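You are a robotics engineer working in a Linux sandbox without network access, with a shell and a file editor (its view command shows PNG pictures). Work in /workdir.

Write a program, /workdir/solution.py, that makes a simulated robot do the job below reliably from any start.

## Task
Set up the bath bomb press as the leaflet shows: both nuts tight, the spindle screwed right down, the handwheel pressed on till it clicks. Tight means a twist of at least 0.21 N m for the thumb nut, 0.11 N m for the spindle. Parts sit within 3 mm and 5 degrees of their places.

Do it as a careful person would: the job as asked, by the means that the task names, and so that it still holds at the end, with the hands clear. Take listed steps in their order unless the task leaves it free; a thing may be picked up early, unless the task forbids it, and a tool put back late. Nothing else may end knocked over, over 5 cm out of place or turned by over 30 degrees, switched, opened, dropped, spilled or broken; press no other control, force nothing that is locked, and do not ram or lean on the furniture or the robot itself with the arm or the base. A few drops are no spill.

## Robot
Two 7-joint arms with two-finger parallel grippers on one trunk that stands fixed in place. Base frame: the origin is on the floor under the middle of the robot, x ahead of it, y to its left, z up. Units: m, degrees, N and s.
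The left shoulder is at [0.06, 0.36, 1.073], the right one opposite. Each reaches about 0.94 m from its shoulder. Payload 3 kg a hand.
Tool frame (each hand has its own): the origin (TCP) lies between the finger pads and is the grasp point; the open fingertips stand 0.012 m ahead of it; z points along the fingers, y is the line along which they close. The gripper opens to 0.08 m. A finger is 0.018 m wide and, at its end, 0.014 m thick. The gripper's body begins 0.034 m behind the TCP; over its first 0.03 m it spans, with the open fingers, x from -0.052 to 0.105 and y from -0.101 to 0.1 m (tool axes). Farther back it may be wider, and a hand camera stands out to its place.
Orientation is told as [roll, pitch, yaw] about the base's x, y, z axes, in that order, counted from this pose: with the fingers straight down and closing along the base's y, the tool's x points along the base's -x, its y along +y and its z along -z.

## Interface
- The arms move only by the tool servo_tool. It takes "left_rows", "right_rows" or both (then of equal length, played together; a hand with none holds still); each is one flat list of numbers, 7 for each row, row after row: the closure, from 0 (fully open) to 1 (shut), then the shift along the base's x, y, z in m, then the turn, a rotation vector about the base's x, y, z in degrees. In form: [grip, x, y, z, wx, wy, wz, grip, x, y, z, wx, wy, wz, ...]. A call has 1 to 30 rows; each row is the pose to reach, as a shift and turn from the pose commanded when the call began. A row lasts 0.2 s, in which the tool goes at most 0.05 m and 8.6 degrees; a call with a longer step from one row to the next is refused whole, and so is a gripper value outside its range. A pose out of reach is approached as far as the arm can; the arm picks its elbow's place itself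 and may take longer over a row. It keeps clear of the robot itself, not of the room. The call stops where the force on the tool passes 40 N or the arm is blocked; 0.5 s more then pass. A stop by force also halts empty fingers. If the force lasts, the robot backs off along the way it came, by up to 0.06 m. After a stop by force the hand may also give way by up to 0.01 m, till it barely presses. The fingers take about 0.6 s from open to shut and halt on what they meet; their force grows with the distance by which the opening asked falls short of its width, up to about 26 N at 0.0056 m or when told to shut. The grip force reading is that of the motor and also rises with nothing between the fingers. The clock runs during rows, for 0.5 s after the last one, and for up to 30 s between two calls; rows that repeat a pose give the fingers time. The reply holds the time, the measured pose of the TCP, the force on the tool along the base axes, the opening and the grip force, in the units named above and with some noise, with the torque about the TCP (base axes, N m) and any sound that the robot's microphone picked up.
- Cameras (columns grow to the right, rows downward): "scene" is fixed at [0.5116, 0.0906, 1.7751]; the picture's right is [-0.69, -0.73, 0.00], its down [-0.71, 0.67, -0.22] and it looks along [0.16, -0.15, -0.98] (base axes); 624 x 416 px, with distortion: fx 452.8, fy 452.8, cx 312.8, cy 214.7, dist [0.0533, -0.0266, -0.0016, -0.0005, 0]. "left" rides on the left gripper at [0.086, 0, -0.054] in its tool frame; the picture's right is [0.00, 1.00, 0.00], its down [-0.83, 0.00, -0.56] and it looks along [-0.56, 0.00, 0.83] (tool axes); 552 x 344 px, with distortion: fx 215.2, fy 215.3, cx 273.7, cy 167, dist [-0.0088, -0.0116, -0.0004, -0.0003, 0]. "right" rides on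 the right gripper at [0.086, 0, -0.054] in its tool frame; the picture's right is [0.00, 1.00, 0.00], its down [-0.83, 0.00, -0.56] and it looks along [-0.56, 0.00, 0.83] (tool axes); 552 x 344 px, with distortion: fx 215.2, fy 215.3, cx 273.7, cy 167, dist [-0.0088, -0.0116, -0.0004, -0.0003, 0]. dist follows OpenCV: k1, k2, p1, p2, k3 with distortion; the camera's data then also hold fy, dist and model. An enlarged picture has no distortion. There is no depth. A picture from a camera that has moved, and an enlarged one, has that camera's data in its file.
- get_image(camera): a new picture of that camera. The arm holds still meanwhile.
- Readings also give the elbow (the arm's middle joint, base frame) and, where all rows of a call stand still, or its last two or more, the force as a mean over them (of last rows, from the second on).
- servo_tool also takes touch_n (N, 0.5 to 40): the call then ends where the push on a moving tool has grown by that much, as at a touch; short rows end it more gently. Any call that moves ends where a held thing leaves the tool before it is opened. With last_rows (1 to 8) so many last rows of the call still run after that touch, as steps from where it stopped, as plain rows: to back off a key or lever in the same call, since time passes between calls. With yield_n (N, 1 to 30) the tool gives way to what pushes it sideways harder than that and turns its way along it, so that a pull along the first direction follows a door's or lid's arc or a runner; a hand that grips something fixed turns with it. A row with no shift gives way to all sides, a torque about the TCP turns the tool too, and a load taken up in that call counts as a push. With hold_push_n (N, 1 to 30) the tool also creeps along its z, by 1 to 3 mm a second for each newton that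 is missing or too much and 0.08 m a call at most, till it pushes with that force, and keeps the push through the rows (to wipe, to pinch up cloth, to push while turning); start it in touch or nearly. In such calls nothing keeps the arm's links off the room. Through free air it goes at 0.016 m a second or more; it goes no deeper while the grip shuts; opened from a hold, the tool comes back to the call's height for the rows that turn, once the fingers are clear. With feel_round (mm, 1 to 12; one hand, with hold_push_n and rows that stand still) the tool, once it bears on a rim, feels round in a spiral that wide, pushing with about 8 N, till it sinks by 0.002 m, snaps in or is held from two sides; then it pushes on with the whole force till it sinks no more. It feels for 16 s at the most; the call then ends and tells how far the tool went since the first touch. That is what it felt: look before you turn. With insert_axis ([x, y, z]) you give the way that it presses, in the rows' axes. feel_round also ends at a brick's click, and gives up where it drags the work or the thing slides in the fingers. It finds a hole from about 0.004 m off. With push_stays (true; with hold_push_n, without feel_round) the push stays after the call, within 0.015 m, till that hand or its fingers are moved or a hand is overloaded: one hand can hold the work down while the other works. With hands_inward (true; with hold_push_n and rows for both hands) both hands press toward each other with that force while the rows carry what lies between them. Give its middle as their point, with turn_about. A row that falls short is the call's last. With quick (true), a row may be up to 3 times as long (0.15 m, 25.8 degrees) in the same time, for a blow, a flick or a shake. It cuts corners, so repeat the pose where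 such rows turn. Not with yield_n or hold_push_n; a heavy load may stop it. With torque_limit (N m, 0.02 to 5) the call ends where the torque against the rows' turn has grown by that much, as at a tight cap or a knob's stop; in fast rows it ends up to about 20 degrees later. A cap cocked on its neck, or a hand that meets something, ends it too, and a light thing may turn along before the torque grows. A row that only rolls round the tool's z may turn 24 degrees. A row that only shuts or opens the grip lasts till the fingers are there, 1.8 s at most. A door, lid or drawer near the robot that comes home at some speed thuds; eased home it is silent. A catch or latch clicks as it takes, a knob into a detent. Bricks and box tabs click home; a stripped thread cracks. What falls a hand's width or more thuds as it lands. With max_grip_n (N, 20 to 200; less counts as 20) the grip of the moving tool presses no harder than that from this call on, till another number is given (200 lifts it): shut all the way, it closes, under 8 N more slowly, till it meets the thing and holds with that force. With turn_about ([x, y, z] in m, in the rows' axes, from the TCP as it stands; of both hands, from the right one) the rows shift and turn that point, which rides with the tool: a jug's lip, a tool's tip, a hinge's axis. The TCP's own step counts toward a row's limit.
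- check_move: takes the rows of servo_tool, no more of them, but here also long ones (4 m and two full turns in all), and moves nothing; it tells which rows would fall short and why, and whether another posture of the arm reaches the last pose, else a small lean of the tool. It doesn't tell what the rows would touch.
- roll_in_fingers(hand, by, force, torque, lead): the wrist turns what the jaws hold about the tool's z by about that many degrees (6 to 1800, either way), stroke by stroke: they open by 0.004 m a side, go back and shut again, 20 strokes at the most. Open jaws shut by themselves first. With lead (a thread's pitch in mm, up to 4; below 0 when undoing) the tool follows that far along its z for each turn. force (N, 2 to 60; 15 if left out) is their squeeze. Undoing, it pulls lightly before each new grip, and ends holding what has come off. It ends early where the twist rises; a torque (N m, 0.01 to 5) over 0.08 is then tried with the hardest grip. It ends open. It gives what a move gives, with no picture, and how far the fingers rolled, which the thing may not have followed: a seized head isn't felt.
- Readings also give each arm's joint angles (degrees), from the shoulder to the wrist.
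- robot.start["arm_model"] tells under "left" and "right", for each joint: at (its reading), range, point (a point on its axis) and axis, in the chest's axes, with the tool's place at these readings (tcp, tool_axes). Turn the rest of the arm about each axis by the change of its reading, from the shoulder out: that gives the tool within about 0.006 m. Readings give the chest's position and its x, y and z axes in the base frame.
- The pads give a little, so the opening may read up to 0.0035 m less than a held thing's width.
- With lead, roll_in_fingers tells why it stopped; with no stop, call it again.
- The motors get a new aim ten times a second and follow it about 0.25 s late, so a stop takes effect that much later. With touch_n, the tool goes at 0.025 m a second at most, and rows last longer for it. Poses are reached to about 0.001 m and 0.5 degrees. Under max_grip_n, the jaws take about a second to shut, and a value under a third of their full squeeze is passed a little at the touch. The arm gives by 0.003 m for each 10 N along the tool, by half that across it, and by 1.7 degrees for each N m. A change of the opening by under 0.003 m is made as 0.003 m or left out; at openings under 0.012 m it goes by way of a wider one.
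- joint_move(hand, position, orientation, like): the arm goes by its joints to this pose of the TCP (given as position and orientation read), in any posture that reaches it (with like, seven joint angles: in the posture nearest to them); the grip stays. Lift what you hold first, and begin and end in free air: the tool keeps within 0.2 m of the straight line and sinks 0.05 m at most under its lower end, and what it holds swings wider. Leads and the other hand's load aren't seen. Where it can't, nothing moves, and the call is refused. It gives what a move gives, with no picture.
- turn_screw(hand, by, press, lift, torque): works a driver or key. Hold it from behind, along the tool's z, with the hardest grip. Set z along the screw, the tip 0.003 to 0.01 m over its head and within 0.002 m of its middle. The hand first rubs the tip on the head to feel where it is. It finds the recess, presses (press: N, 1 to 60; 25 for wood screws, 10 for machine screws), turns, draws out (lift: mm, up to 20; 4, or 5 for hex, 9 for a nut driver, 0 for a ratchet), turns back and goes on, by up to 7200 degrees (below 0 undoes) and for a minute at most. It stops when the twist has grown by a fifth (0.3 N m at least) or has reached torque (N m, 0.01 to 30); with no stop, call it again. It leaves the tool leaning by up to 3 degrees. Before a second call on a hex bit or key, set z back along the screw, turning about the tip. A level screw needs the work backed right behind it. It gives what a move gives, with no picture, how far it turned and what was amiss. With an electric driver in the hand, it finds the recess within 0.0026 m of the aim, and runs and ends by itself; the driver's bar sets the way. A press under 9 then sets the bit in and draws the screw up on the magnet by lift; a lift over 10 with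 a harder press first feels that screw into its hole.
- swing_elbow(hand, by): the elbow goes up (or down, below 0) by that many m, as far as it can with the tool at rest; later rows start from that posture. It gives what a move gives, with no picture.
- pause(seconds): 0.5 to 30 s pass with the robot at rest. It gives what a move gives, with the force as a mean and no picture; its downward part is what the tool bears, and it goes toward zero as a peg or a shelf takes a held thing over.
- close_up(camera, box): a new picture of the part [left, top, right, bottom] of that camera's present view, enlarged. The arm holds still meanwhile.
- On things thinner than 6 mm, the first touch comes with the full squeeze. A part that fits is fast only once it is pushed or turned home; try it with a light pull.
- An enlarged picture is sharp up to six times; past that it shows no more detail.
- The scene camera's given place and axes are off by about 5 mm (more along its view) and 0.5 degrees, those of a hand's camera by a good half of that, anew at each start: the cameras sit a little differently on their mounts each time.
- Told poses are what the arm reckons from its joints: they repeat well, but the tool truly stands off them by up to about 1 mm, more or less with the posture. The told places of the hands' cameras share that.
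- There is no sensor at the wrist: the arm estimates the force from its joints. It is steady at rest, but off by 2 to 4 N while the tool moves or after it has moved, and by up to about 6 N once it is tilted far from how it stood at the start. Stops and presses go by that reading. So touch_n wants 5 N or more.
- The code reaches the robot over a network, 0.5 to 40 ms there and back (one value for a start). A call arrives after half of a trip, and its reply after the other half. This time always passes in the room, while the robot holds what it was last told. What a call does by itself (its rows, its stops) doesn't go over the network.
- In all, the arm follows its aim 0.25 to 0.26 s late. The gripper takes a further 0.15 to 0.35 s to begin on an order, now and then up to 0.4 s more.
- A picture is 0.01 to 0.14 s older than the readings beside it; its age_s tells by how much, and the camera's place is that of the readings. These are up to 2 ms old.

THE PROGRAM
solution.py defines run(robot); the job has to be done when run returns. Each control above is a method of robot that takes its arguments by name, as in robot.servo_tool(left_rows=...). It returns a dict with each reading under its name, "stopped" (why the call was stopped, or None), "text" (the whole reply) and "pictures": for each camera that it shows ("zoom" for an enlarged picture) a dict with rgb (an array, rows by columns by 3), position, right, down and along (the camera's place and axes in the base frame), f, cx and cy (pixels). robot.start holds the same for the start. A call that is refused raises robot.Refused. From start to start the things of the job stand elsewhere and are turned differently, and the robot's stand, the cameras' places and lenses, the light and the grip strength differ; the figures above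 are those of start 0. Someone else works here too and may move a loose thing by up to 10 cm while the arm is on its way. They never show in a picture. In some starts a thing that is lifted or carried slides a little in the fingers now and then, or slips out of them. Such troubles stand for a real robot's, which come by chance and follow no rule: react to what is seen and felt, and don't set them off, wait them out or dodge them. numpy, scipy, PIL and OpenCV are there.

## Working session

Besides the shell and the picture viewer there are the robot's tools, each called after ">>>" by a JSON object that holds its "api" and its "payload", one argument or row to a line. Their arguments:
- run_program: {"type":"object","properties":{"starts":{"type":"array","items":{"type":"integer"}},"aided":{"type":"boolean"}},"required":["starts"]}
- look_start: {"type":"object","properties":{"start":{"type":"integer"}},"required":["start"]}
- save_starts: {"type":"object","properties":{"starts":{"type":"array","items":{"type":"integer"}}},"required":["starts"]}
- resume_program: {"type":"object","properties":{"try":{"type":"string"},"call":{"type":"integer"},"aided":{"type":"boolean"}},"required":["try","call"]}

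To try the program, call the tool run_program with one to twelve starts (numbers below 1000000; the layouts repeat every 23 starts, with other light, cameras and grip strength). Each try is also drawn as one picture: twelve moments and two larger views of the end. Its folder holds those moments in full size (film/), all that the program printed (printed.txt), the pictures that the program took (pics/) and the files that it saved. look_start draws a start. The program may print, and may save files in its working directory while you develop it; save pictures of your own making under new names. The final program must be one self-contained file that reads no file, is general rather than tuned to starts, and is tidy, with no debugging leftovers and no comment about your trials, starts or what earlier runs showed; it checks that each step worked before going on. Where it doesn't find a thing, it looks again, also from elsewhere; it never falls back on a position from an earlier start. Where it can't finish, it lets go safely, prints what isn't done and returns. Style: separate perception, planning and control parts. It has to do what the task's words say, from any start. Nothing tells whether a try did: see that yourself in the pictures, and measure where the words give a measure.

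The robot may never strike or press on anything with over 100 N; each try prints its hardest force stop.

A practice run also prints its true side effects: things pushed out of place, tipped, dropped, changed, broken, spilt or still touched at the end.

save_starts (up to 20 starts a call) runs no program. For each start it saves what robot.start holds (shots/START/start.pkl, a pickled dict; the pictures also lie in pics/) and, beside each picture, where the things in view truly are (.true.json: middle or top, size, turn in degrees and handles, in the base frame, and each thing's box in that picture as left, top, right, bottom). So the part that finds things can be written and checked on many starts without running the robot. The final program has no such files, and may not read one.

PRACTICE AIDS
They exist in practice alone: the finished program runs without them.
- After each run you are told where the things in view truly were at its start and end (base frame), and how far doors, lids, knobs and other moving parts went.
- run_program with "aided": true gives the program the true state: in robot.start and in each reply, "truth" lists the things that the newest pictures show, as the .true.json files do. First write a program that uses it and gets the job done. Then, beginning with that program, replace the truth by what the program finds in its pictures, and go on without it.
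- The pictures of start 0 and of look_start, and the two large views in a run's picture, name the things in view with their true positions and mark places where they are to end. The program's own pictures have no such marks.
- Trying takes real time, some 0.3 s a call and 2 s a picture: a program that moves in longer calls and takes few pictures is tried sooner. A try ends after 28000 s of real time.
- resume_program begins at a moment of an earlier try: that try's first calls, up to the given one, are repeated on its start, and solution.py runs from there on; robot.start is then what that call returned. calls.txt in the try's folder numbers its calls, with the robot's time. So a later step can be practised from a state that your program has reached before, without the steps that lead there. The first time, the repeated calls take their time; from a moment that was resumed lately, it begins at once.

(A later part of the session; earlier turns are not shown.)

>>> {"api": "resume_program", "payload": {
  "try": "039_start12",
  "call": 292,
  "aided": true
}}

```text
start 12: the program ran to its end; ended at 581 s after 61 calls; force stops 0; side effects: none; picture: runs/042_start12/film.png
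truly, at the start (base frame, m): press stand middle [0.745, 0.036, 0.822], turned -151.0 degrees; pink mold cup middle [0.666, 0.246, 0.766], turned -156.0 degrees; mold sleeve middle [0.786, 0.344, 0.779], turned -2.0 degrees; purple plunger middle [0.818, 0.242, 0.787], turned -78.0 degrees; crossbar middle [0.761, -0.229, 0.768], turned -89.0 degrees; thumb nut middle [0.697, -0.153, 0.757], turned -29.0 degrees; thumb nut middle [0.612, -0.257, 0.747], turned -113.0 degrees; spindle middle [0.9, -0.141, 0.754], turned 36.0 degrees; black handwheel middle [0.839, -0.341, 0.763], turned 79.0 degrees; parts board middle [0.761, -0.229, 0.765], turned -89.0 degrees; parts board middle [0.763, 0.318, 0.745], turned -100.0 degrees
truly, at the end (base frame, m): press stand middle [0.679, -0.015, 0.822], turned -151.0 degrees; mold sleeve middle [0.677, -0.016, 0.789], turned 11.0 degrees; purple plunger middle [0.678, -0.016, 0.823], turned -64.0 degrees; crossbar middle [0.679, -0.016, 0.883], turned -151.0 degrees; thumb nut middle [0.616, -0.05, 0.902], turned -60.0 degrees; thumb nut middle [0.742, 0.02, 0.902], turned -71.0 degrees; spindle middle [0.9, -0.141, 0.754], turned 35.0 degrees; black handwheel middle [0.839, -0.341, 0.763], turned 79.0 degrees; parts board middle [0.761, -0.229, 0.765], turned -89.0 degrees; teal washcloth middle [0.955, -0.43, 0.763], its own corners [[0.95, -0.439, 0.743], [1.063, -0.452, 0.745], [1.004, -0.483, 0.776], [0.826, -0.457, 0.743]], 26% lying open
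```

```bash
cd /workdir && cut -c1-220 runs/042_start12/log.txt
```

```text
  499/   1 #292 try 35 0 0
  509/   7 #296 0.69 bend 19 roll -180 [ 0.933 -0.36   0.85 ] [-0.2  0.1  0.8] [-0.4 -0.  -0.3] [-2.9, 66.2, 4.4, 59.6, -6.6, 19.4, -177.1] None
  511/   8 #297 0.709 bend 26 roll -180 [ 0.952 -0.36   0.85 ] [-0.  -0.3 -0.1] [0.  0.2 0.2] [-2.1, 73.0, 4.1, 46.8, -6.6, 25.2, -176.8] None
  512/   8 #298 0.712 bend 27 roll -180 [ 0.955 -0.36   0.85 ] [-0.2  0.2  0.2] [ 0.2 -0.3  0.2] [-2.0, 75.1, 4.2, 42.6, -6.6, 27.7, -177.1] None
  512/   9 #299 0.715 bend 29 roll -180 [ 0.958 -0.36   0.85 ] [-0.3  0.9 -0.8] [-0.   0.2 -0.3] [-2.2, 76.5, 4.8, 40.1, -6.4, 28.3, -178.2] None
  513/   9 #300 0.717 bend 30 roll -180 [ 0.96 -0.36  0.85] [ 0.6 -0.6  0.4] [0.  0.1 0.1] [-1.8, 77.9, 4.5, 37.7, -6.4, 29.5, -177.6] None
  514/  10 #301 0.719 bend 33 roll -180 [ 0.9625 -0.36    0.85  ] [ 0.1  0.1 -0.7] [-0.1  0.1  0. ] [-1.6, 81.6, 4.7, 30.7, -6.1, 32.8, -178.3] None
  515/  10 #302 0.722 bend 35 roll -180 [ 0.9655 -0.36    0.85  ] [ 3.   0.2 -0.2] [0.  0.1 0.1] [-1.5, 82.1, 4.7, 29.7, -6.0, 33.2, -178.3] None
  517/  12 #303 try 45 0 0
  520/  13 #305 0.69 bend 6 roll -180 [ 0.9445 -0.36    0.85  ] [-0.3  0.3 -0.1] [-0.4  0.   0. ] [-3.4, 69.1, 4.3, 59.4, -11.8, 6.7, -172.2] None
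  522/  14 #306 0.709 bend 13 roll -180 [ 0.964 -0.36   0.85 ] [ 0.2  0.1 -0.1] [0.1 0.  0. ] [-3.1, 76.2, 5.4, 46.0, -11.5, 13.0, -173.9] None
  523/  15 #307 0.712 bend 14 roll -180 [ 0.967 -0.36   0.85 ] [-0.   0.1 -0.3] [0.1 0.1 0. ] [-3.0, 77.9, 5.7, 43.0, -11.3, 14.4, -174.3] None
  524/  15 #308 0.715 bend 16 roll -180 [ 0.97 -0.36  0.85] [-0.3 -0.1  0.4] [0.1 0.1 0. ] [-2.8, 80.2, 6.1, 38.7, -11.1, 16.3, -174.9] None
  524/  16 #309 0.717 bend 17 roll -180 [ 0.972 -0.36   0.85 ] [-0.2  0.4 -0.3] [-0.4 -0.2  0. ] [-2.9, 81.8, 6.9, 35.4, -10.6, 18.2, -175.8] None
  525/  16 #310 0.719 bend 20 roll -180 [ 0.974 -0.36   0.85 ] [ 1.1 -0.1  0.2] [0.1 0.1 0. ] [-2.5, 83.3, 6.5, 33.0, -10.7, 18.9, -175.8] None
  526/  17 #311 0.722 bend 22 roll -180 [ 0.977 -0.36   0.85 ] [ 2.6 -0.3 -0.4] [0.1 0.  0. ] [-1.5, 87.4, 5.2, 25.2, -7.6, 22.5, -177.6] None
  529/  18 #312   ELBOW [0.3237, -0.406, 1.259] [0.7795, -0.36, 0.9192] [-16.1, 41.4, 21.1, 83.0, -16.2, 58.6, -171.5]
  529/  18 #312 try 38 -10 0
  533/  21 #315 0.69 bend 17 roll -153 [ 0.935 -0.36   0.85 ] [-0.2  0.3 -0.3] [-0.  -0.2  0.2] [2.4, 66.5, -4.4, 59.8, -12.0, 17.0, -157.4] None
  535/  21 #316 0.709 bend 23 roll -158 [ 0.955 -0.36   0.85 ] [1.  0.3 0.8] [-0.2  0.2 -0.3] [1.3, 73.2, -2.6, 47.4, -11.3, 22.2, -159.7] None
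  536/  22 #317 0.712 bend 25 roll -158 [ 0.958 -0.36   0.85 ] [-0.2 -0.8 -0.1] [ 0.5 -0.1  0.2] [1.7, 75.2, -3.2, 43.3, -11.4, 24.7, -159.2] None
  536/  22 #318 0.715 bend 26 roll -159 [ 0.961 -0.36   0.85 ] [-0.   0.6  0.1] [-0.1  0.2  0.3] [1.2, 77.0, -2.5, 40.2, -10.9, 25.7, -160.0] None
  537/  23 #319 0.717 bend 28 roll -160 [ 0.9635 -0.36    0.85  ] [-0.3 -0.3 -0.5] [ 0.  -0.3 -0.2] [1.0, 80.0, -1.8, 34.3, -10.4, 28.8, -161.5] None
  538/  23 #320 0.719 bend 31 roll -161 [ 0.9655 -0.36    0.85  ] [ 0.3  0.1 -0.4] [-0.2  0.2 -0.3] [0.9, 80.9, -1.7, 33.0, -10.3, 28.8, -161.6] None
  539/  24 #321 0.722 bend 32 roll -161 [ 0.9685 -0.36    0.85  ] [ 2.3  0.1 -0.2] [-0.1  0.2  0.3] [1.2, 84.9, -2.5, 25.6, -9.0, 32.2, -161.9] None
  541/  25 #322 try 38 15 0
  546/  27 #325 0.69 bend 19 roll -218 [ 0.932 -0.36   0.85 ] [-0.  -0.2 -0.1] [ 0.1 -0.3 -0. ] [-12.9, 67.7, 20.0, 60.8, -9.4, 17.8, -197.9] None
  547/  29 #326 0.709 bend 25 roll -213 [ 0.953 -0.36   0.85 ] [ 0.1 -0.1  0.3] [-0.2  0.2 -0.1] [-11.9, 75.2, 22.8, 47.2, -12.8, 23.9, -197.7] None
  548/  29 #327 0.712 bend 26 roll -212 [ 0.956 -0.36   0.85 ] [ 0.3 -0.2 -0.5] [-0.1  0.2 -0.1] [-11.4, 76.4, 22.9, 44.8, -12.7, 25.0, -198.0] None
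  549/  30 #328 0.715 bend 28 roll -210 [ 0.9595 -0.36    0.85  ] [-0.3  0.7  0.6] [ 0.4 -0.2  0.2] [-9.9, 79.2, 22.3, 39.0, -12.7, 28.0, -197.9] None
  550/  30 #329 0.717 bend 29 roll -210 [ 0.9615 -0.36    0.85  ] [-0.1 -0.6 -1.2] [0.1 0.2 0.1] [-9.7, 79.9, 22.7, 37.6, -12.5, 28.1, -198.4] None
  550/  31 #330 0.719 bend 32 roll -208 [ 0.9635 -0.36    0.85  ] [ 0.3 -0.4  0.5] [-0.3  0.  -0.2] [-9.0, 82.2, 23.4, 33.2, -11.9, 30.5, -199.7] None
  551/  31 #331 0.722 bend 34 roll -207 [ 0.967 -0.36   0.85 ] [3.8 0.8 0.7] [-0.3  0.  -0.2] [-8.9, 82.6, 23.5, 32.5, -11.9, 30.8, -199.9] None
  554/  33 #332 try 38 8 20
  558/  35 #335 0.69 bend 17 roll -182 [ 0.9355 -0.36    0.85  ] [-0.   0.2  0.5] [0.1 0.  0. ] [-5.9, 66.8, 9.2, 60.4, -1.8, 15.8, -171.6] None
  560/  36 #336 0.709 bend 23 roll -178 [ 0.9555 -0.36    0.85  ] [ 0.2 -0.1  0.1] [ 0.1  0.  -0.1] [-4.7, 74.0, 9.2, 46.6, -2.1, 22.3, -171.6] None
  561/  37 #337 0.712 bend 24 roll -178 [ 0.9585 -0.36    0.85  ] [-0.2  0.9 -1. ] [-0.3 -0.2 -0.1] [-4.8, 75.7, 9.6, 43.3, -1.9, 24.1, -172.0] None
  562/  37 #338 0.715 bend 26 roll -177 [ 0.9615 -0.36    0.85  ] [ 0.2 -1.   0.6] [0.1 0.  0.5] [-4.0, 77.3, 8.7, 40.5, -2.2, 25.0, -170.8] None
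  562/  38 #339 0.717 bend 28 roll -176 [ 0.964 -0.36   0.85 ] [-0.9  0.3 -0.7] [ 0.1  0.  -0.1] [-3.8, 80.5, 9.2, 34.2, -2.1, 28.1, -171.9] None
  563/  38 #340 0.719 bend 30 roll -175 [ 0.966 -0.36   0.85 ] [ 0.5 -0.2  1.6] [ 0.1 -0.1 -0.1] [-3.4, 82.3, 9.2, 31.1, -2.1, 29.4, -171.9] None
  564/  39 #341 0.722 bend 32 roll -175 [ 0.969 -0.36   0.85 ] [ 2.4 -0.4 -1. ] [-0.2  0.2  0.1] [0.9, 84.5, -4.1, 26.5, 15.3, 31.7, -176.3] None
  567/  41 #342 try 40 -20 -20
  572/  44 #345 0.69 bend 20 roll -148 [ 0.9305 -0.36    0.85  ] [-0.  -0.4  0.1] [-0.2  0.1 -0.2] [10.7, 66.4, -16.8, 62.3, -8.8, 16.1, -163.6] None
  573/  45 #346 0.709 bend 26 roll -155 [ 0.9525 -0.36    0.85  ] [-0.2  0.3  0.2] [-0.2  0.1 -0.2] [8.0, 73.6, -15.0, 48.1, -8.2, 22.7, -165.2] None
  574/  45 #347 0.712 bend 27 roll -157 [ 0.956 -0.36   0.85 ] [ 0.7 -0.1 -0.7] [ 0.2 -0.1  0.2] [7.9, 75.1, -15.4, 45.1, -8.2, 24.7, -164.9] None
  575/  46 #348 0.715 bend 28 roll -158 [ 0.9595 -0.36    0.85  ] [-0.5  0.5  0.3] [ 0.2 -0.2  0.2] [7.0, 78.1, -14.9, 39.4, -7.9, 27.3, -165.5] None
  576/  46 #349 0.717 bend 30 roll -159 [ 0.9615 -0.36    0.85  ] [-0.4 -0.5 -0.5] [ 0.   0.2 -0.3] [6.6, 78.8, -14.5, 38.1, -7.8, 27.3, -166.1] None
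  576/  47 #350 0.719 bend 32 roll -161 [ 0.964 -0.36   0.85 ] [ 0.4 -0.1  0. ] [-0.4  0.   0.2] [5.9, 81.5, -14.1, 32.9, -7.2, 30.0, -166.3] None
  578/  47 #351 0.722 bend 34 roll -163 [ 0.967 -0.36   0.85 ] [ 2.5  0.3 -0.8] [ 0.2 -0.  -0. ] [10.3, 86.8, -32.7, 26.9, 16.3, 33.1, -172.7] None
```

```bash
cd /workdir && ls && wc -l src/* && cat src/p4_planning.py
```

```text
build
dev
last
mont.py
pics
runs
shots
show
solution.py
src
start0
tr
versions
   191 src/p1_geometry.py
   169 src/p2_models.py
   559 src/p3_perception.py
   468 src/p4_planning.py
   168 src/p5_control.py
   540 src/p6_task.py
  2095 total
# ======================================================================================
# Planning
# ======================================================================================

SIDES = {'left': 1, 'right': -1}
SHOULDERS = {hand: np.array([0.06, 0.36 * side, 1.073]) for hand, side in SIDES.items()}
UPPER_ARM, FOREARM, WRIST_OFFSET, HAND_LENGTH, ARM_RADIUS = 0.3266, 0.3928, 0.088, 0.207, 0.06
FOREARM_CRANK = np.radians(12.1)
DOWN = np.diag([-1.0, 1, -1, 1])
CAMERA_PLACE = np.array([0.086, 0, -0.054])
FULL_OPENING = 0.08
APPROACH = 0.04
OVER_PARTS, OVER_POSTS = TABLE + 0.11, TABLE + 0.25
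RING_PINCH, RING_HOVER, RING_OPENING = np.array([0, 0.028, 0.027]), 0.012, 0.02
FINGER_POINTS = np.vstack([solid.skin(4 * MM)[0] for solid in FINGER.solids])
PALM_POINTS = np.vstack([solid.skin(8 * MM)[0] for solid in PALM.solids])

# Where a thing may be pinched: place along x and z and width (mm), skew (degrees), and a cost.
PINCHES = {
    CUP: [(0, 22, 51, 0, 0)],
    SLEEVE: [(0, 46, 59, 0, 0)],
    PLUNGER: [(0, 60, 22, 0, 0), (0, 20, 51, 0, 0.5)],
    CROSSBAR: [(0, 11, 30, 0, 0), (-25, 11, 30, 0, 1), (25, 11, 30, 0, 1)],
    NUT: [(0, 13.5, 29.2, 0, 0), (0, 2, 29.2, 0, 1.5), (0, 7.5, 15, 90, 2)],
    SPINDLE: [(0, 44, 27.6, 0, 0), (0, 25, 11, 0, 0.3), (0, 16, 11, 0, 0.6), (0, 7, 11, 0, 1.2), (0, 32, 64, 90, 1),
              *((0, height, width, side * skew, cost) for side in (-1, 1)
                for height, width, skew, cost in ((44, 31.5, 22, 1), (18, 17.5, 20, 1.2), (7, 20, 28, 2)))],
    WHEEL: [(0, 21, 53.6, 0, 0), (0, 15, 53.6, 0, 1.5), (0, 12.7, 25.3, 90, 2)],
    HOLDER: [(0, 42, 27, 0, 0)],
}
FINGER_GAPS = ((5, 0), (2.5, 1.2))
EXTRA_MOVE_COST = 2.0
EDGE_ROOM, POST_BERTH, HEIGHT_STEP = 0.16, 0.055, 0.03

Posture = namedtuple('Posture', 'reach bend roll spine')
Grasps = namedtuple('Grasps', 'grips widths openings costs')
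Move = namedtuple('Move', 'cost hand pick width opening target final')


def upright(point, yaw):
    """The tool pointing straight down."""
    return shift(point) @ about(Z, yaw) @ DOWN


def nearer_hand(point):
    return min(SIDES, key=lambda hand: length(point - SHOULDERS[hand]))


def posture(hand, tools):
    """The arm with its elbow up: shoulder to wrist, the last two joints, and points inside it."""
    ahead = axis_of(tools)
    joint = origin(tools) - HAND_LENGTH * ahead
    forearm = joint - SHOULDERS[hand]
    for _ in range(6):
        out = unit(forearm - dot(forearm, ahead)[..., None] * ahead)
        wrist = joint - WRIST_OFFSET * out
        reach, along = length(wrist - SHOULDERS[hand]), unit(wrist - SHOULDERS[hand])
        up = unit(Z - along * along[..., 2:])
        dip = np.arccos(np.clip((FOREARM ** 2 + reach ** 2 - UPPER_ARM ** 2) / (2 * FOREARM * reach), -1, 1))[..., None]
        forearm = np.cos(dip + FOREARM_CRANK) * along - np.sin(dip + FOREARM_CRANK) * up
    front = -axis_of(tools, 0)
    roll = -SIDES[hand] * np.degrees(np.arctan2(dot(np.cross(out, front), ahead), dot(out, front)))
    bulge = wrist - 0.07 * SIDES[hand] * np.cross(out, ahead)
    elbow = wrist - FOREARM * (np.cos(dip) * along - np.sin(dip) * up) + 0.04 * SIDES[hand] * np.cross(up, along)
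    spine = [joint, wrist, bulge, wrist - 0.1 * forearm, bulge - 0.1 * forearm, wrist - 0.2 * forearm, elbow]
    return Posture(reach, angle_between(forearm, ahead), (roll + 225) % 360 - 225, np.stack(spine, -2))


def reachable(arm, slack=0.0):
    return ((arm.reach > 0.35 - 0.03 * slack) & (arm.reach < 0.70 + 0.012 * slack)
            & (arm.bend > 24 - 6 * slack) & (np.abs(arm.roll + 45) < 148 + 12 * slack))


def finger_points(opening):
    return np.vstack([to_world(finger.pose, FINGER_POINTS) for finger in fingers(np.eye(4), opening)])


def nearest(points, things, cap):
    """For each set of points, its distance from the nearest of the things, up to a cap."""
    flat = points.reshape(-1, 3)
    columns = np.ascontiguousarray(flat.T)
    least, most = columns.min(1), columns.max(1)
    distances = np.full(len(flat), float(cap))
    for thing in things:
        for solid in thing.shape.solids:
            corners = to_world(thing.pose, solid.corners)
            low, high = corners.min(0) - cap, corners.max(0) + cap
            if (low < most).all() and (high > least).all():
                close = np.flatnonzero(((columns > low[:, None]) & (columns < high[:, None])).all(0))
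                distances[close] = np.minimum(distances[close], solid.distance(to_local(thing.pose, flat[close])))
    return distances.reshape(points.shape[:-1]).min(-1)


def room(hand, tools, opening, things, cap, held=None):
    """How far the hand stays from the ground, and how far from everything else."""
    boards = [thing for thing in things if thing.shape is BOARD]
    rest = [thing for thing in things if thing.shape is not BOARD]
    tips = finger_points(opening)
    if held is not None:
        tips = np.vstack([tips, to_world(held.pose, held.shape.skin)])
    ground, beside = [], []
    for batch in np.array_split(tools, len(tools) // 40 + 1):
        parts = ((to_world(batch, tips), 0), (to_world(batch, PALM_POINTS), 3 * MM),
                 (posture(hand, batch).spine, ARM_RADIUS + 0.01))
        ground.append(np.min([np.minimum(points[..., 2].min(-1) - TABLE, nearest(points, boards, cap + margin)) - margin
                              for points, margin in parts], 0))
        beside.append(np.min([nearest(points, rest, cap + margin) - margin for points, margin in parts], 0))
    return np.concatenate(ground), np.concatenate(beside)


def blend(hand, start, end, shares):
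    """Poses on the way between two others, with the wrist rolling within its range."""
    shares = np.asarray(shares)[:, None]
    ahead = unit(axis_of(start) + shares * (axis_of(end) - axis_of(start)))
    tools = turn(swing(axis_of(start), ahead)) @ start
    tools[:, :3, 3] = origin(start) + shares * (origin(end) - origin(start))
    first, last = posture(hand, np.array([start, end])).roll
    return tools @ about(Z, SIDES[hand] * (posture(hand, tools).roll - first - shares[:, 0] * (last - first)))


def leg(hand, start, end, step, degrees=7):
    """Poses from just after the start to the end, at most a step apart."""
    count = max(1, int(np.ceil(length(origin(end) - origin(start)) / step)))
    while True:
        tools = blend(hand, start, end, np.arange(count + 1) / count)
        if count > 200 or max(length(turn_between(a, b)) for a, b in zip(tools, tools[1:])) <= degrees:
            return tools[1:]
        count += 1 + count // 5


def at_height(pose, height):
    return shift(np.maximum(0, height - origin(pose)[..., 2:]) * Z) @ pose


def parking(hand):
    return upright(np.array([0.42, 0.36 * SIDES[hand], 1.13]), 0)


def arm_things(hand, tool, opening):
    """A hand and its forearm, as things that are in the way."""
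    links = [Thing(LINK, shift(point)) for point in posture(hand, tool).spine]
    return [*fingers(tool, opening), Thing(PALM, tool), *links]


def swerves(hand, start, end, held, things):
    """Poses by way of which a carried part passes beside a post, and not over it."""
    first, last = (to_world(tool, held.centre) * (1, 1, 0) for tool in (start, end))
    along = unit(last - first)
    across = np.cross(Z, along) * np.sign(-along[1] or 1)
    for stand in (thing for thing in things if thing.shape is STAND):
        for post in to_world(stand.pose, np.outer(POSTS, MM * X)) - first:
            if 0.04 < post @ along < length(last - first) - 0.04 and abs(post @ across) < 0.8 * POST_BERTH:
                beside = blend(hand, start, end, [post @ along / length(last - first)])[0]
                return [shift((post @ across + side * POST_BERTH) * across) @ beside
                        for side in ((1, -1) if post @ across < 0.02 else (-1, 1))]
    return []


def lowered(tools, floor, clear):
    """A level path whose earlier part is sunk toward a floor, as far as it stays clear."""
    sunk, sinking = np.zeros(len(tools)), np.arange(len(tools) - 1)
    for depth in np.arange(HEIGHT_STEP, origin(tools[0])[2] - floor + MM, HEIGHT_STEP):
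        if len(sinking):
            sinking = sinking[clear(shift(-depth * Z) @ tools[sinking])]
            sunk[sinking] = depth
    sunk = np.minimum.accumulate(np.minimum(sunk, np.roll(sunk, -1)))
    for k in reversed(range(len(sunk) - 1)):
        sunk[k] = min(sunk[k], sunk[k + 1] + HEIGHT_STEP)
    return shift(-np.outer(sunk, Z)) @ tools


def route(hand, start, end, opening, things, held=None):
    """The corners of a clear path that goes up, across and down, and keeps a load low; None if there is none."""
    def clear(tools):
        gaps = np.min(room(hand, tools, opening, things, 0.02, held), 0)
        return reachable(posture(hand, tools), slack=1) & (gaps > 0.018)

    middle = (origin(start) + origin(end)) / 2 - SHOULDERS[hand]
    detours = [[], [upright(SHOULDERS[hand] * (1, 1, 0) + 0.6 * toward(heading(middle)), heading(middle))]]
    lowest = min(origin(start)[2], origin(end)[2])
    if held is not None:
        detours = [[pose] for pose in swerves(hand, start, end, held, things)] + detours
    elif length((origin(end) - origin(start))[:2]) > 0.03:
        lowest = max(lowest, OVER_PARTS)
    for detour in detours:
        for height in np.arange(lowest, 1.16, HEIGHT_STEP):
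            corners = [at_height(pose, height) for pose in (start, *detour, end)]
            tools = np.concatenate([leg(hand, a, b, 0.02) for a, b in zip(corners, corners[1:])])
            if reachable(posture(hand, tools), slack=1).all() and clear(tools).all():
                if held is not None:
                    tools = lowered(tools, origin(start)[2], clear)
                    corners = [at_height(start, origin(tools[0])[2]), *tools]
                return [*corners, end]
    return None


def side_view(hand, point, things):
    """A tool pose near its parking place from which the idle hand sees a point from the side; or None."""
    away, yaw = grid((0.40, 0.45, 0.50), heading(point - origin(parking(hand))) + np.array([0, -12, 12])).T
    eyes = point - away[:, None] * unit(toward(yaw) - 0.36 * Z)
    tools = shift(eyes) @ about(Z, yaw) @ about(Y, -25) @ DOWN @ shift(-CAMERA_PLACE)
    usable = reachable(posture(hand, tools)) & (np.min(room(hand, tools, FULL_OPENING, things, 0.06), 0) > 0.055)
    return next(iter(tools[usable]), None)


def viewpoints(hand, thing, things, distance, start, count):
    """Tool poses from which the camera sees the thing well, from different sides."""
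    yaw, lean, slant, away = grid(np.arange(0, 360, 15), (0, 20), (25, 38), distance * np.array([1, 1.3, 1.7, 2.2])).T
    sights = np.sin(np.radians(lean + slant))[:, None] * toward(yaw) - np.cos(np.radians(lean + slant))[:, None] * Z
    eyes = thing.centre - away[:, None] * sights
    tools = shift(eyes) @ about(Z, yaw) @ about(Y, -lean) @ DOWN @ shift(-CAMERA_PLACE)
    arm = posture(hand, tools)
    usable = reachable(arm) & (origin(tools)[:, 2] > OVER_PARTS - 5 * MM)
    usable[usable] = np.min(room(hand, tools[usable], FULL_OPENING, things, 0.025), 0) > 0.022
    points = to_world(thing.pose, thing.shape.skin[::max(1, len(thing.shape.skin) // 40)])
    others = [other for other in things if other is not thing and other.shape is not BOARD]
    scores = np.full(len(tools), -np.inf)
    for k in np.flatnonzero(usable):
        hidden = [np.zeros(len(points)), *(other.hides(points, eyes[k]) for other in others)]
        scores[k] = -2 * np.any(hidden, 0).mean()
    scores -= 0.6 * away / distance + 0.01 * lean + 0.003 * np.abs(arm.roll - posture(hand, start).roll) - 0.004 * slant
    chosen = []
    while len(chosen) < count and np.isfinite(scores.max()):
        best = scores.argmax()
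        chosen.append(tools[best])
        scores -= 2 * np.maximum(0, 1 - angle_between(sights, sights[best]) / 55)
    chosen.sort(key=lambda tool: posture(hand, tool).roll)
    return min(chosen, chosen[::-1], key=lambda tools: sum(length(turn_between(start, tool)) for tool in tools[:1]))


def spins(shape):
    """The turns about its axis after which a shape is held and fitted just the same."""
    return about(Z, np.arange(0, 360, {CROSSBAR: 180, SPINDLE: 5}.get(shape, 7.5)))


@functools.cache
def grasps(shape):
    """The kinds of grasp on a shape, as tool poses in its frame."""
    kinds = []
    for along, height, width, skew, cost in PINCHES[shape]:
        pinch = shift(MM * np.array([along, 0, height])) @ about(X, skew)
        shut, apart = finger_points((width + 2) * MM), finger_points((width + 8) * MM)
        way_in = np.vstack([apart - back * Z for back in np.arange(0, APPROACH, 0.012)] + [PALM_POINTS + 3 * MM * Z])
        for pitch, back in grid(np.arange(-172.5, 181, 7.5), (0, 3, 6, 9)):
            if skew and abs(abs(pitch) - 90) > 45:
                continue
            grip = pinch @ about(Y, pitch) @ DOWN @ shift(-back * MM * Z)
            gripping, coming = (shape.distance(to_world(grip, points)).min() for points in (shut, way_in))
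            if gripping > -0.5 * MM and coming > 2 * MM:
                kinds += [(grip, width * MM, (width + 2 * gap) * MM, cost + (back / 11) ** 3 + risk)
                          for gap, risk in FINGER_GAPS]
    return Grasps(*map(np.array, zip(*kinds)))


class Site:
    """The cost of each grasp and spin for one hand on a thing at one pose.

    Costs start out hopeful, and the costly test for room is made only on request.
    """

    def __init__(self, hand, shape, pose, things, kinds):
        self.hand, self.things, self.openings = hand, things, kinds.openings
        self.tools = (pose @ spins(shape)) @ kinds.grips[:, None]
        lean, cant = angle_between(axis_of(self.tools), -Z), np.abs(angle_between(axis_of(self.tools, 1), Z) - 90)
        self.costs = (lean / 45) ** 2 + (cant / 25) ** 2 + kinds.costs[:, None] / 2
        sane = (lean < 62) & (cant < 30)
        arm = posture(hand, self.tools[sane])
        strain = 0.3 * np.maximum(0, (arm.reach - 0.66) / 0.04) ** 2 + 0.15 * ((arm.roll + 20) / 120) ** 2
        self.costs[sane] += np.where(reachable(arm), strain, np.where(reachable(arm, slack=0.75), strain + 1.5, np.inf))
        self.costs[sane] += 2 * ~reachable(posture(hand, at_height(self.tools[sane], OVER_POSTS)), slack=1)
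        self.costs[~sane] = np.inf
        self.tested = ~np.isfinite(self.costs)

    def test(self, kinds):
        """Tests the best spins of these kinds; tells whether the first kind's was settled before."""
        best = self.costs[kinds].argmin(1)
        settled = self.tested[kinds[0], best[0]]
        fresh = ~self.tested[kinds, best]
        for opening in np.unique(self.openings[kinds[fresh]]):
            chosen = tuple(np.array([kinds, best])[:, fresh & (self.openings[kinds] == opening)])
            self.tested[chosen] = True
            for back in (0, APPROACH / 2, APPROACH):
                tools = self.tools[chosen] @ shift(-back * Z)
                ground, beside = room(self.hand, tools, opening, self.things, 0.012)
                tightness = 2 * (1 - beside / 0.012) ** 2 + 0.5 * np.maximum(0, 1 - ground / 0.004)
                self.costs[chosen] += np.where(np.minimum(ground, beside) > 1.5 * MM, 0 if back else tightness, np.inf)
                chosen = tuple(np.array(chosen)[:, np.isfinite(self.costs[chosen])])
                if not len(chosen[0]):
                    break
        return settled

    def tool(self, kind):
        return self.tools[kind, self.costs[kind].argmin()]


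def cheapest(sites, limit=12):
    """The cost and kind of the best grasp that works at all of these sites."""
    while True:
        totals = sum(site.costs.min(1) for site in sites)
        kinds = np.argsort(totals)[:24]
        kinds = kinds[totals[kinds] < limit]
        if not len(kinds):
            return np.inf, None
        if all([site.test(kinds) for site in sites]):
            return totals[kinds[0]], kinds[0]


def squared_up(thing):
    """The thing's pose; if it is round, spun so that its y axis lies level."""
    axis = axis_of(thing.pose)
    if thing.shape is CROSSBAR:
        return thing.pose
    return shift(origin(thing.pose)) @ about(Z, heading(axis)) @ about(Y, angle_between(axis, Z))


def resting_spots(part, scene):
    """Places to put a part down: in the open on a board, back from the table's edge, the nearest first."""
    boards = scene.loose(BOARD)
    offsets = grid(np.arange(-0.07, 0.071, 0.01), np.arange(-0.07, 0.071, 0.01), [0.01])
    spots = np.vstack([np.zeros((0, 3)), *(to_world(board.pose, offsets) for board in boards)])
    free = nearest(spots[:, None] + 0.01 * Z, [thing for thing in scene.others(part) if thing not in boards], 0.1)
    spots, free = spots[free > part.shape.radius + 0.01], free[free > part.shape.radius + 0.01]
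    if not len(spots):
        return []
    merits = free - 2 * np.maximum(0, EDGE_ROOM - to_local(scene.edge.pose, spots)[:, 0])
    far = [np.maximum(length((spots - shoulder)[:, :2]), 0.68) for shoulder in SHOULDERS.values()]
    chosen = {np.argmax(merits - distance) for distance in (*far, np.maximum(*far), 0.7 * length(spots - part.centre))}
    return sorted(spots[list(chosen)], key=lambda spot: length(spot - part.centre))


def resting_poses(part, scene, tilt=None):
    """Poses at which a part may be put down to take it afresh: upright or on its side, unless a tilt is given."""
    shape, spots = part.shape, resting_spots(part, scene)
    ways = about(Z, np.arange(0, 360, 45)) @ about(Y, {NUT: 102, WHEEL: 97}.get(shape, 90) if tilt is None else tilt)
    if shape is CROSSBAR:
        ways = about(Z, np.arange(0, 180, 45))
    elif tilt is None and shape is not SPINDLE:
        ways = np.array([np.eye(4), *ways])
    return [shift(spot) @ pose for pose in grounded(shape, ways) for spot in spots]


def plan_move(part, goal, scene):
    """The next move that brings a part toward its goal, directly or by way of rests, or else into the open; or None."""
    kinds, others = grasps(part.shape), scene.others(part)

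    def sites(pose):
        return {hand: Site(hand, part.shape, pose, others, kinds) for hand in SIDES}

    def link(first, second, limit):
        options = [(*cheapest([first[hand], second[hand]], limit), hand) for hand in SIDES]
        return min(options, key=lambda option: option[0])

    def first_move(ends, target, limit):
        cost, kind, hand = link(picks, ends, limit)
        return None if kind is None else Move(
            cost, hand, picks[hand].tool(kind), kinds.widths[kind], kinds.openings[kind], target, target is goal)

    picks = sites(squared_up(part))
    if all(cheapest([site])[1] is None for site in picks.values()):
        return None
    best, move, stops = 18, None, []
    for target in (goal, *resting_poses(part, scene)):
        standing = axis_of(target)[2] > 0.9
        toll = 0
        if target is not goal:
            way, turned = length(origin(target) - origin(part.pose)), angle_between(axis_of(target), axis_of(part.pose))
            toll = EXTRA_MOVE_COST * (1 if standing or part.shape is SPINDLE else 2) + 4 * way + turned / 200
        if stops and best < toll + 1:
            continue
        ends = sites(target)
        onward = min((toll + rest + link(ends, stop, best - toll - rest)[0] for stop, rest in stops), default=0)
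        if standing and len(stops) < 3 and np.isfinite(onward):
            stops.append((ends, onward))
        if better := first_move(ends, target, best - onward):
            best, move = better.cost + onward, better
    if move is None:
        tilt = 90 * round(angle_between(axis_of(part.pose), Z) / 90)
        targets = (target for target in resting_poses(part, scene, tilt) if length(origin(target) - part.centre) > 0.05)
        move = next(filter(None, (first_move(sites(target), target, 12) for target in targets)), None)
    return move


def plan_placing(hand, held, opening, target, things):
    """The tool pose that brings a held part to its target, as it now sits in the fingers; or None."""
    kinds = Grasps(np.linalg.inv(held.pose)[None], None, np.array([opening]), np.zeros(1))
    site = Site(hand, held.shape, target, things, kinds)
    return None if cheapest([site])[1] is None else site.tool(0)


def sidestep(hand, shape, guide):
    """Where to pause beside a guide that the held part would hide from straight above."""
    across = axis_of(guide.pose, 1)
    return (shape is CROSSBAR) * 0.04 * across * np.sign(across @ (SHOULDERS[hand] - guide.centre))


def can_slide(thing, slide, things, edge, inset):
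    """Whether a board or the stand slides this far without touching anything or nearing the table's edge."""
    plate = to_world(thing.pose, thing.shape.solids[0].skin(0.012)[0])
    plate = plate[plate[:, 2] < TABLE + 2 * MM] + 6 * MM * Z
    needed = min(8 * MM, nearest(plate, things, 0.01) - MM)
    return (to_local(edge.pose, plate + slide)[:, 0].min() >= min(inset, to_local(edge.pose, plate)[:, 0].min())
            and nearest(plate + slide, things, 0.01) > needed
            and nearest(plate + np.outer(spaced(0, 1, 0.05), slide)[:, None], things, 0.01).min() > needed)


def stand_slide(stand, things, edge, hand):
    """The least slide that lets this hand work straight down on both posts, and either hand fill the ring."""
    slides = grid(np.arange(-0.2, 0.021, 0.005), np.arange(-0.2, 0.201, 0.005), [0])
    ring = origin(stand.pose) + slides
    posts = ring[:, None] + np.outer(POSTS, MM * axis_of(stand.pose, 0))
    excess = np.maximum(length((posts - SHOULDERS[hand])[..., :2]).max(1) - 0.765,
                        np.max([length((ring - shoulder)[:, :2]) for shoulder in SHOULDERS.values()], 0) - 0.78)
    others = [thing for thing in things if thing is not stand]
    slides = slides[np.argsort(length(slides) + 10 * np.maximum(excess, 0))]
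    return next((slide for slide in slides if can_slide(stand, slide, others, edge, 0.012)), np.zeros(3))


def board_slide(board, things, edge):
    """The longest slide toward the robot that the board has room for."""
    others = [thing for thing in things if thing.shape in (BOARD, STAND) and thing is not board]
    slides = grid(np.arange(-0.08, 0, 0.005), (0, -0.01, 0.01, -0.02, 0.02, -0.03, 0.03), [0])
    return next((slide for slide in slides if can_slide(board, slide, others, edge, -0.03)), np.zeros(3))


def plan_drag(handle, slide, things, moving):
    """The hand, tool pose and opening that drag a board by its holder, or the stand by its ring's wall; or None."""
    if handle.shape is STAND:
        side, cant, pitch = grid((-1, 1), (0, -4, 4), (0, -4, 4, -8, 8)).T
        pinches = shift(np.outer(side, RING_PINCH * Y) + (RING_PINCH + RING_HOVER) * Z)
        grips = pinches @ about(X, cant) @ about(Y, pitch) @ DOWN
        kinds, obstacles = Grasps(grips, None, np.full(len(grips), RING_OPENING), (cant ** 2 + pitch ** 2) / 32), things
    else:
        kinds, obstacles = grasps(HOLDER), [thing for thing in things if thing is not handle]
    hand = nearer_hand(origin(handle.pose))
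    site = Site(hand, handle.shape, handle.pose, obstacles, kinds)
    site.costs += 1 - np.abs(axis_of(site.tools, 1) @ unit(slide))
    while (kind := cheapest([site])[1]) is not None:
        way = shift(np.outer(np.linspace(0.1, 1, 10), slide)) @ site.tool(kind)
        beside = room(hand, way, kinds.openings[kind], [thing for thing in things if thing not in moving], 0.01)[1]
        if reachable(posture(hand, way), slack=0.75).all() and beside.min() > 3 * MM:
            return hand, site.tool(kind), kinds.openings[kind]
        site.costs[kind, site.costs[kind].argmin()] = np.inf
    return None


def plan_overhead(point, opening, things, hands):
    """The first of these hands that reaches a point straight from above, with its tool pose; or None."""
    for hand in hands:
        tools = upright(point, heading(point - SHOULDERS[hand]) + SIDES[hand] * np.array([0, -30, 30, -60, 60, -90]))
        for tool in tools[reachable(posture(hand, tools), slack=0.75)]:
            if np.min(room(hand, tool[None], opening, things, 0.01)) > 2 * MM:
                return hand, tool
    return None


def aligned(part, goal):
    """The goal, spun as near as may be to how the part is turned now."""
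    if part.shape is CROSSBAR:
        return min(goal @ spins(CROSSBAR), key=lambda pose: length(turn_between(part.pose, pose)))
    pose = turn(swing(axis_of(part.pose), axis_of(goal))) @ part.pose
    return shift(origin(goal) - origin(pose)) @ pose


def misfit(part, goal):
    """How far a part is from its goal: sideways, upward, and in angle."""
    offset = origin(part.pose) - origin(goal)
    return length(offset[:2]), offset[2], length(turn_between(part.pose, aligned(part, goal)))
```

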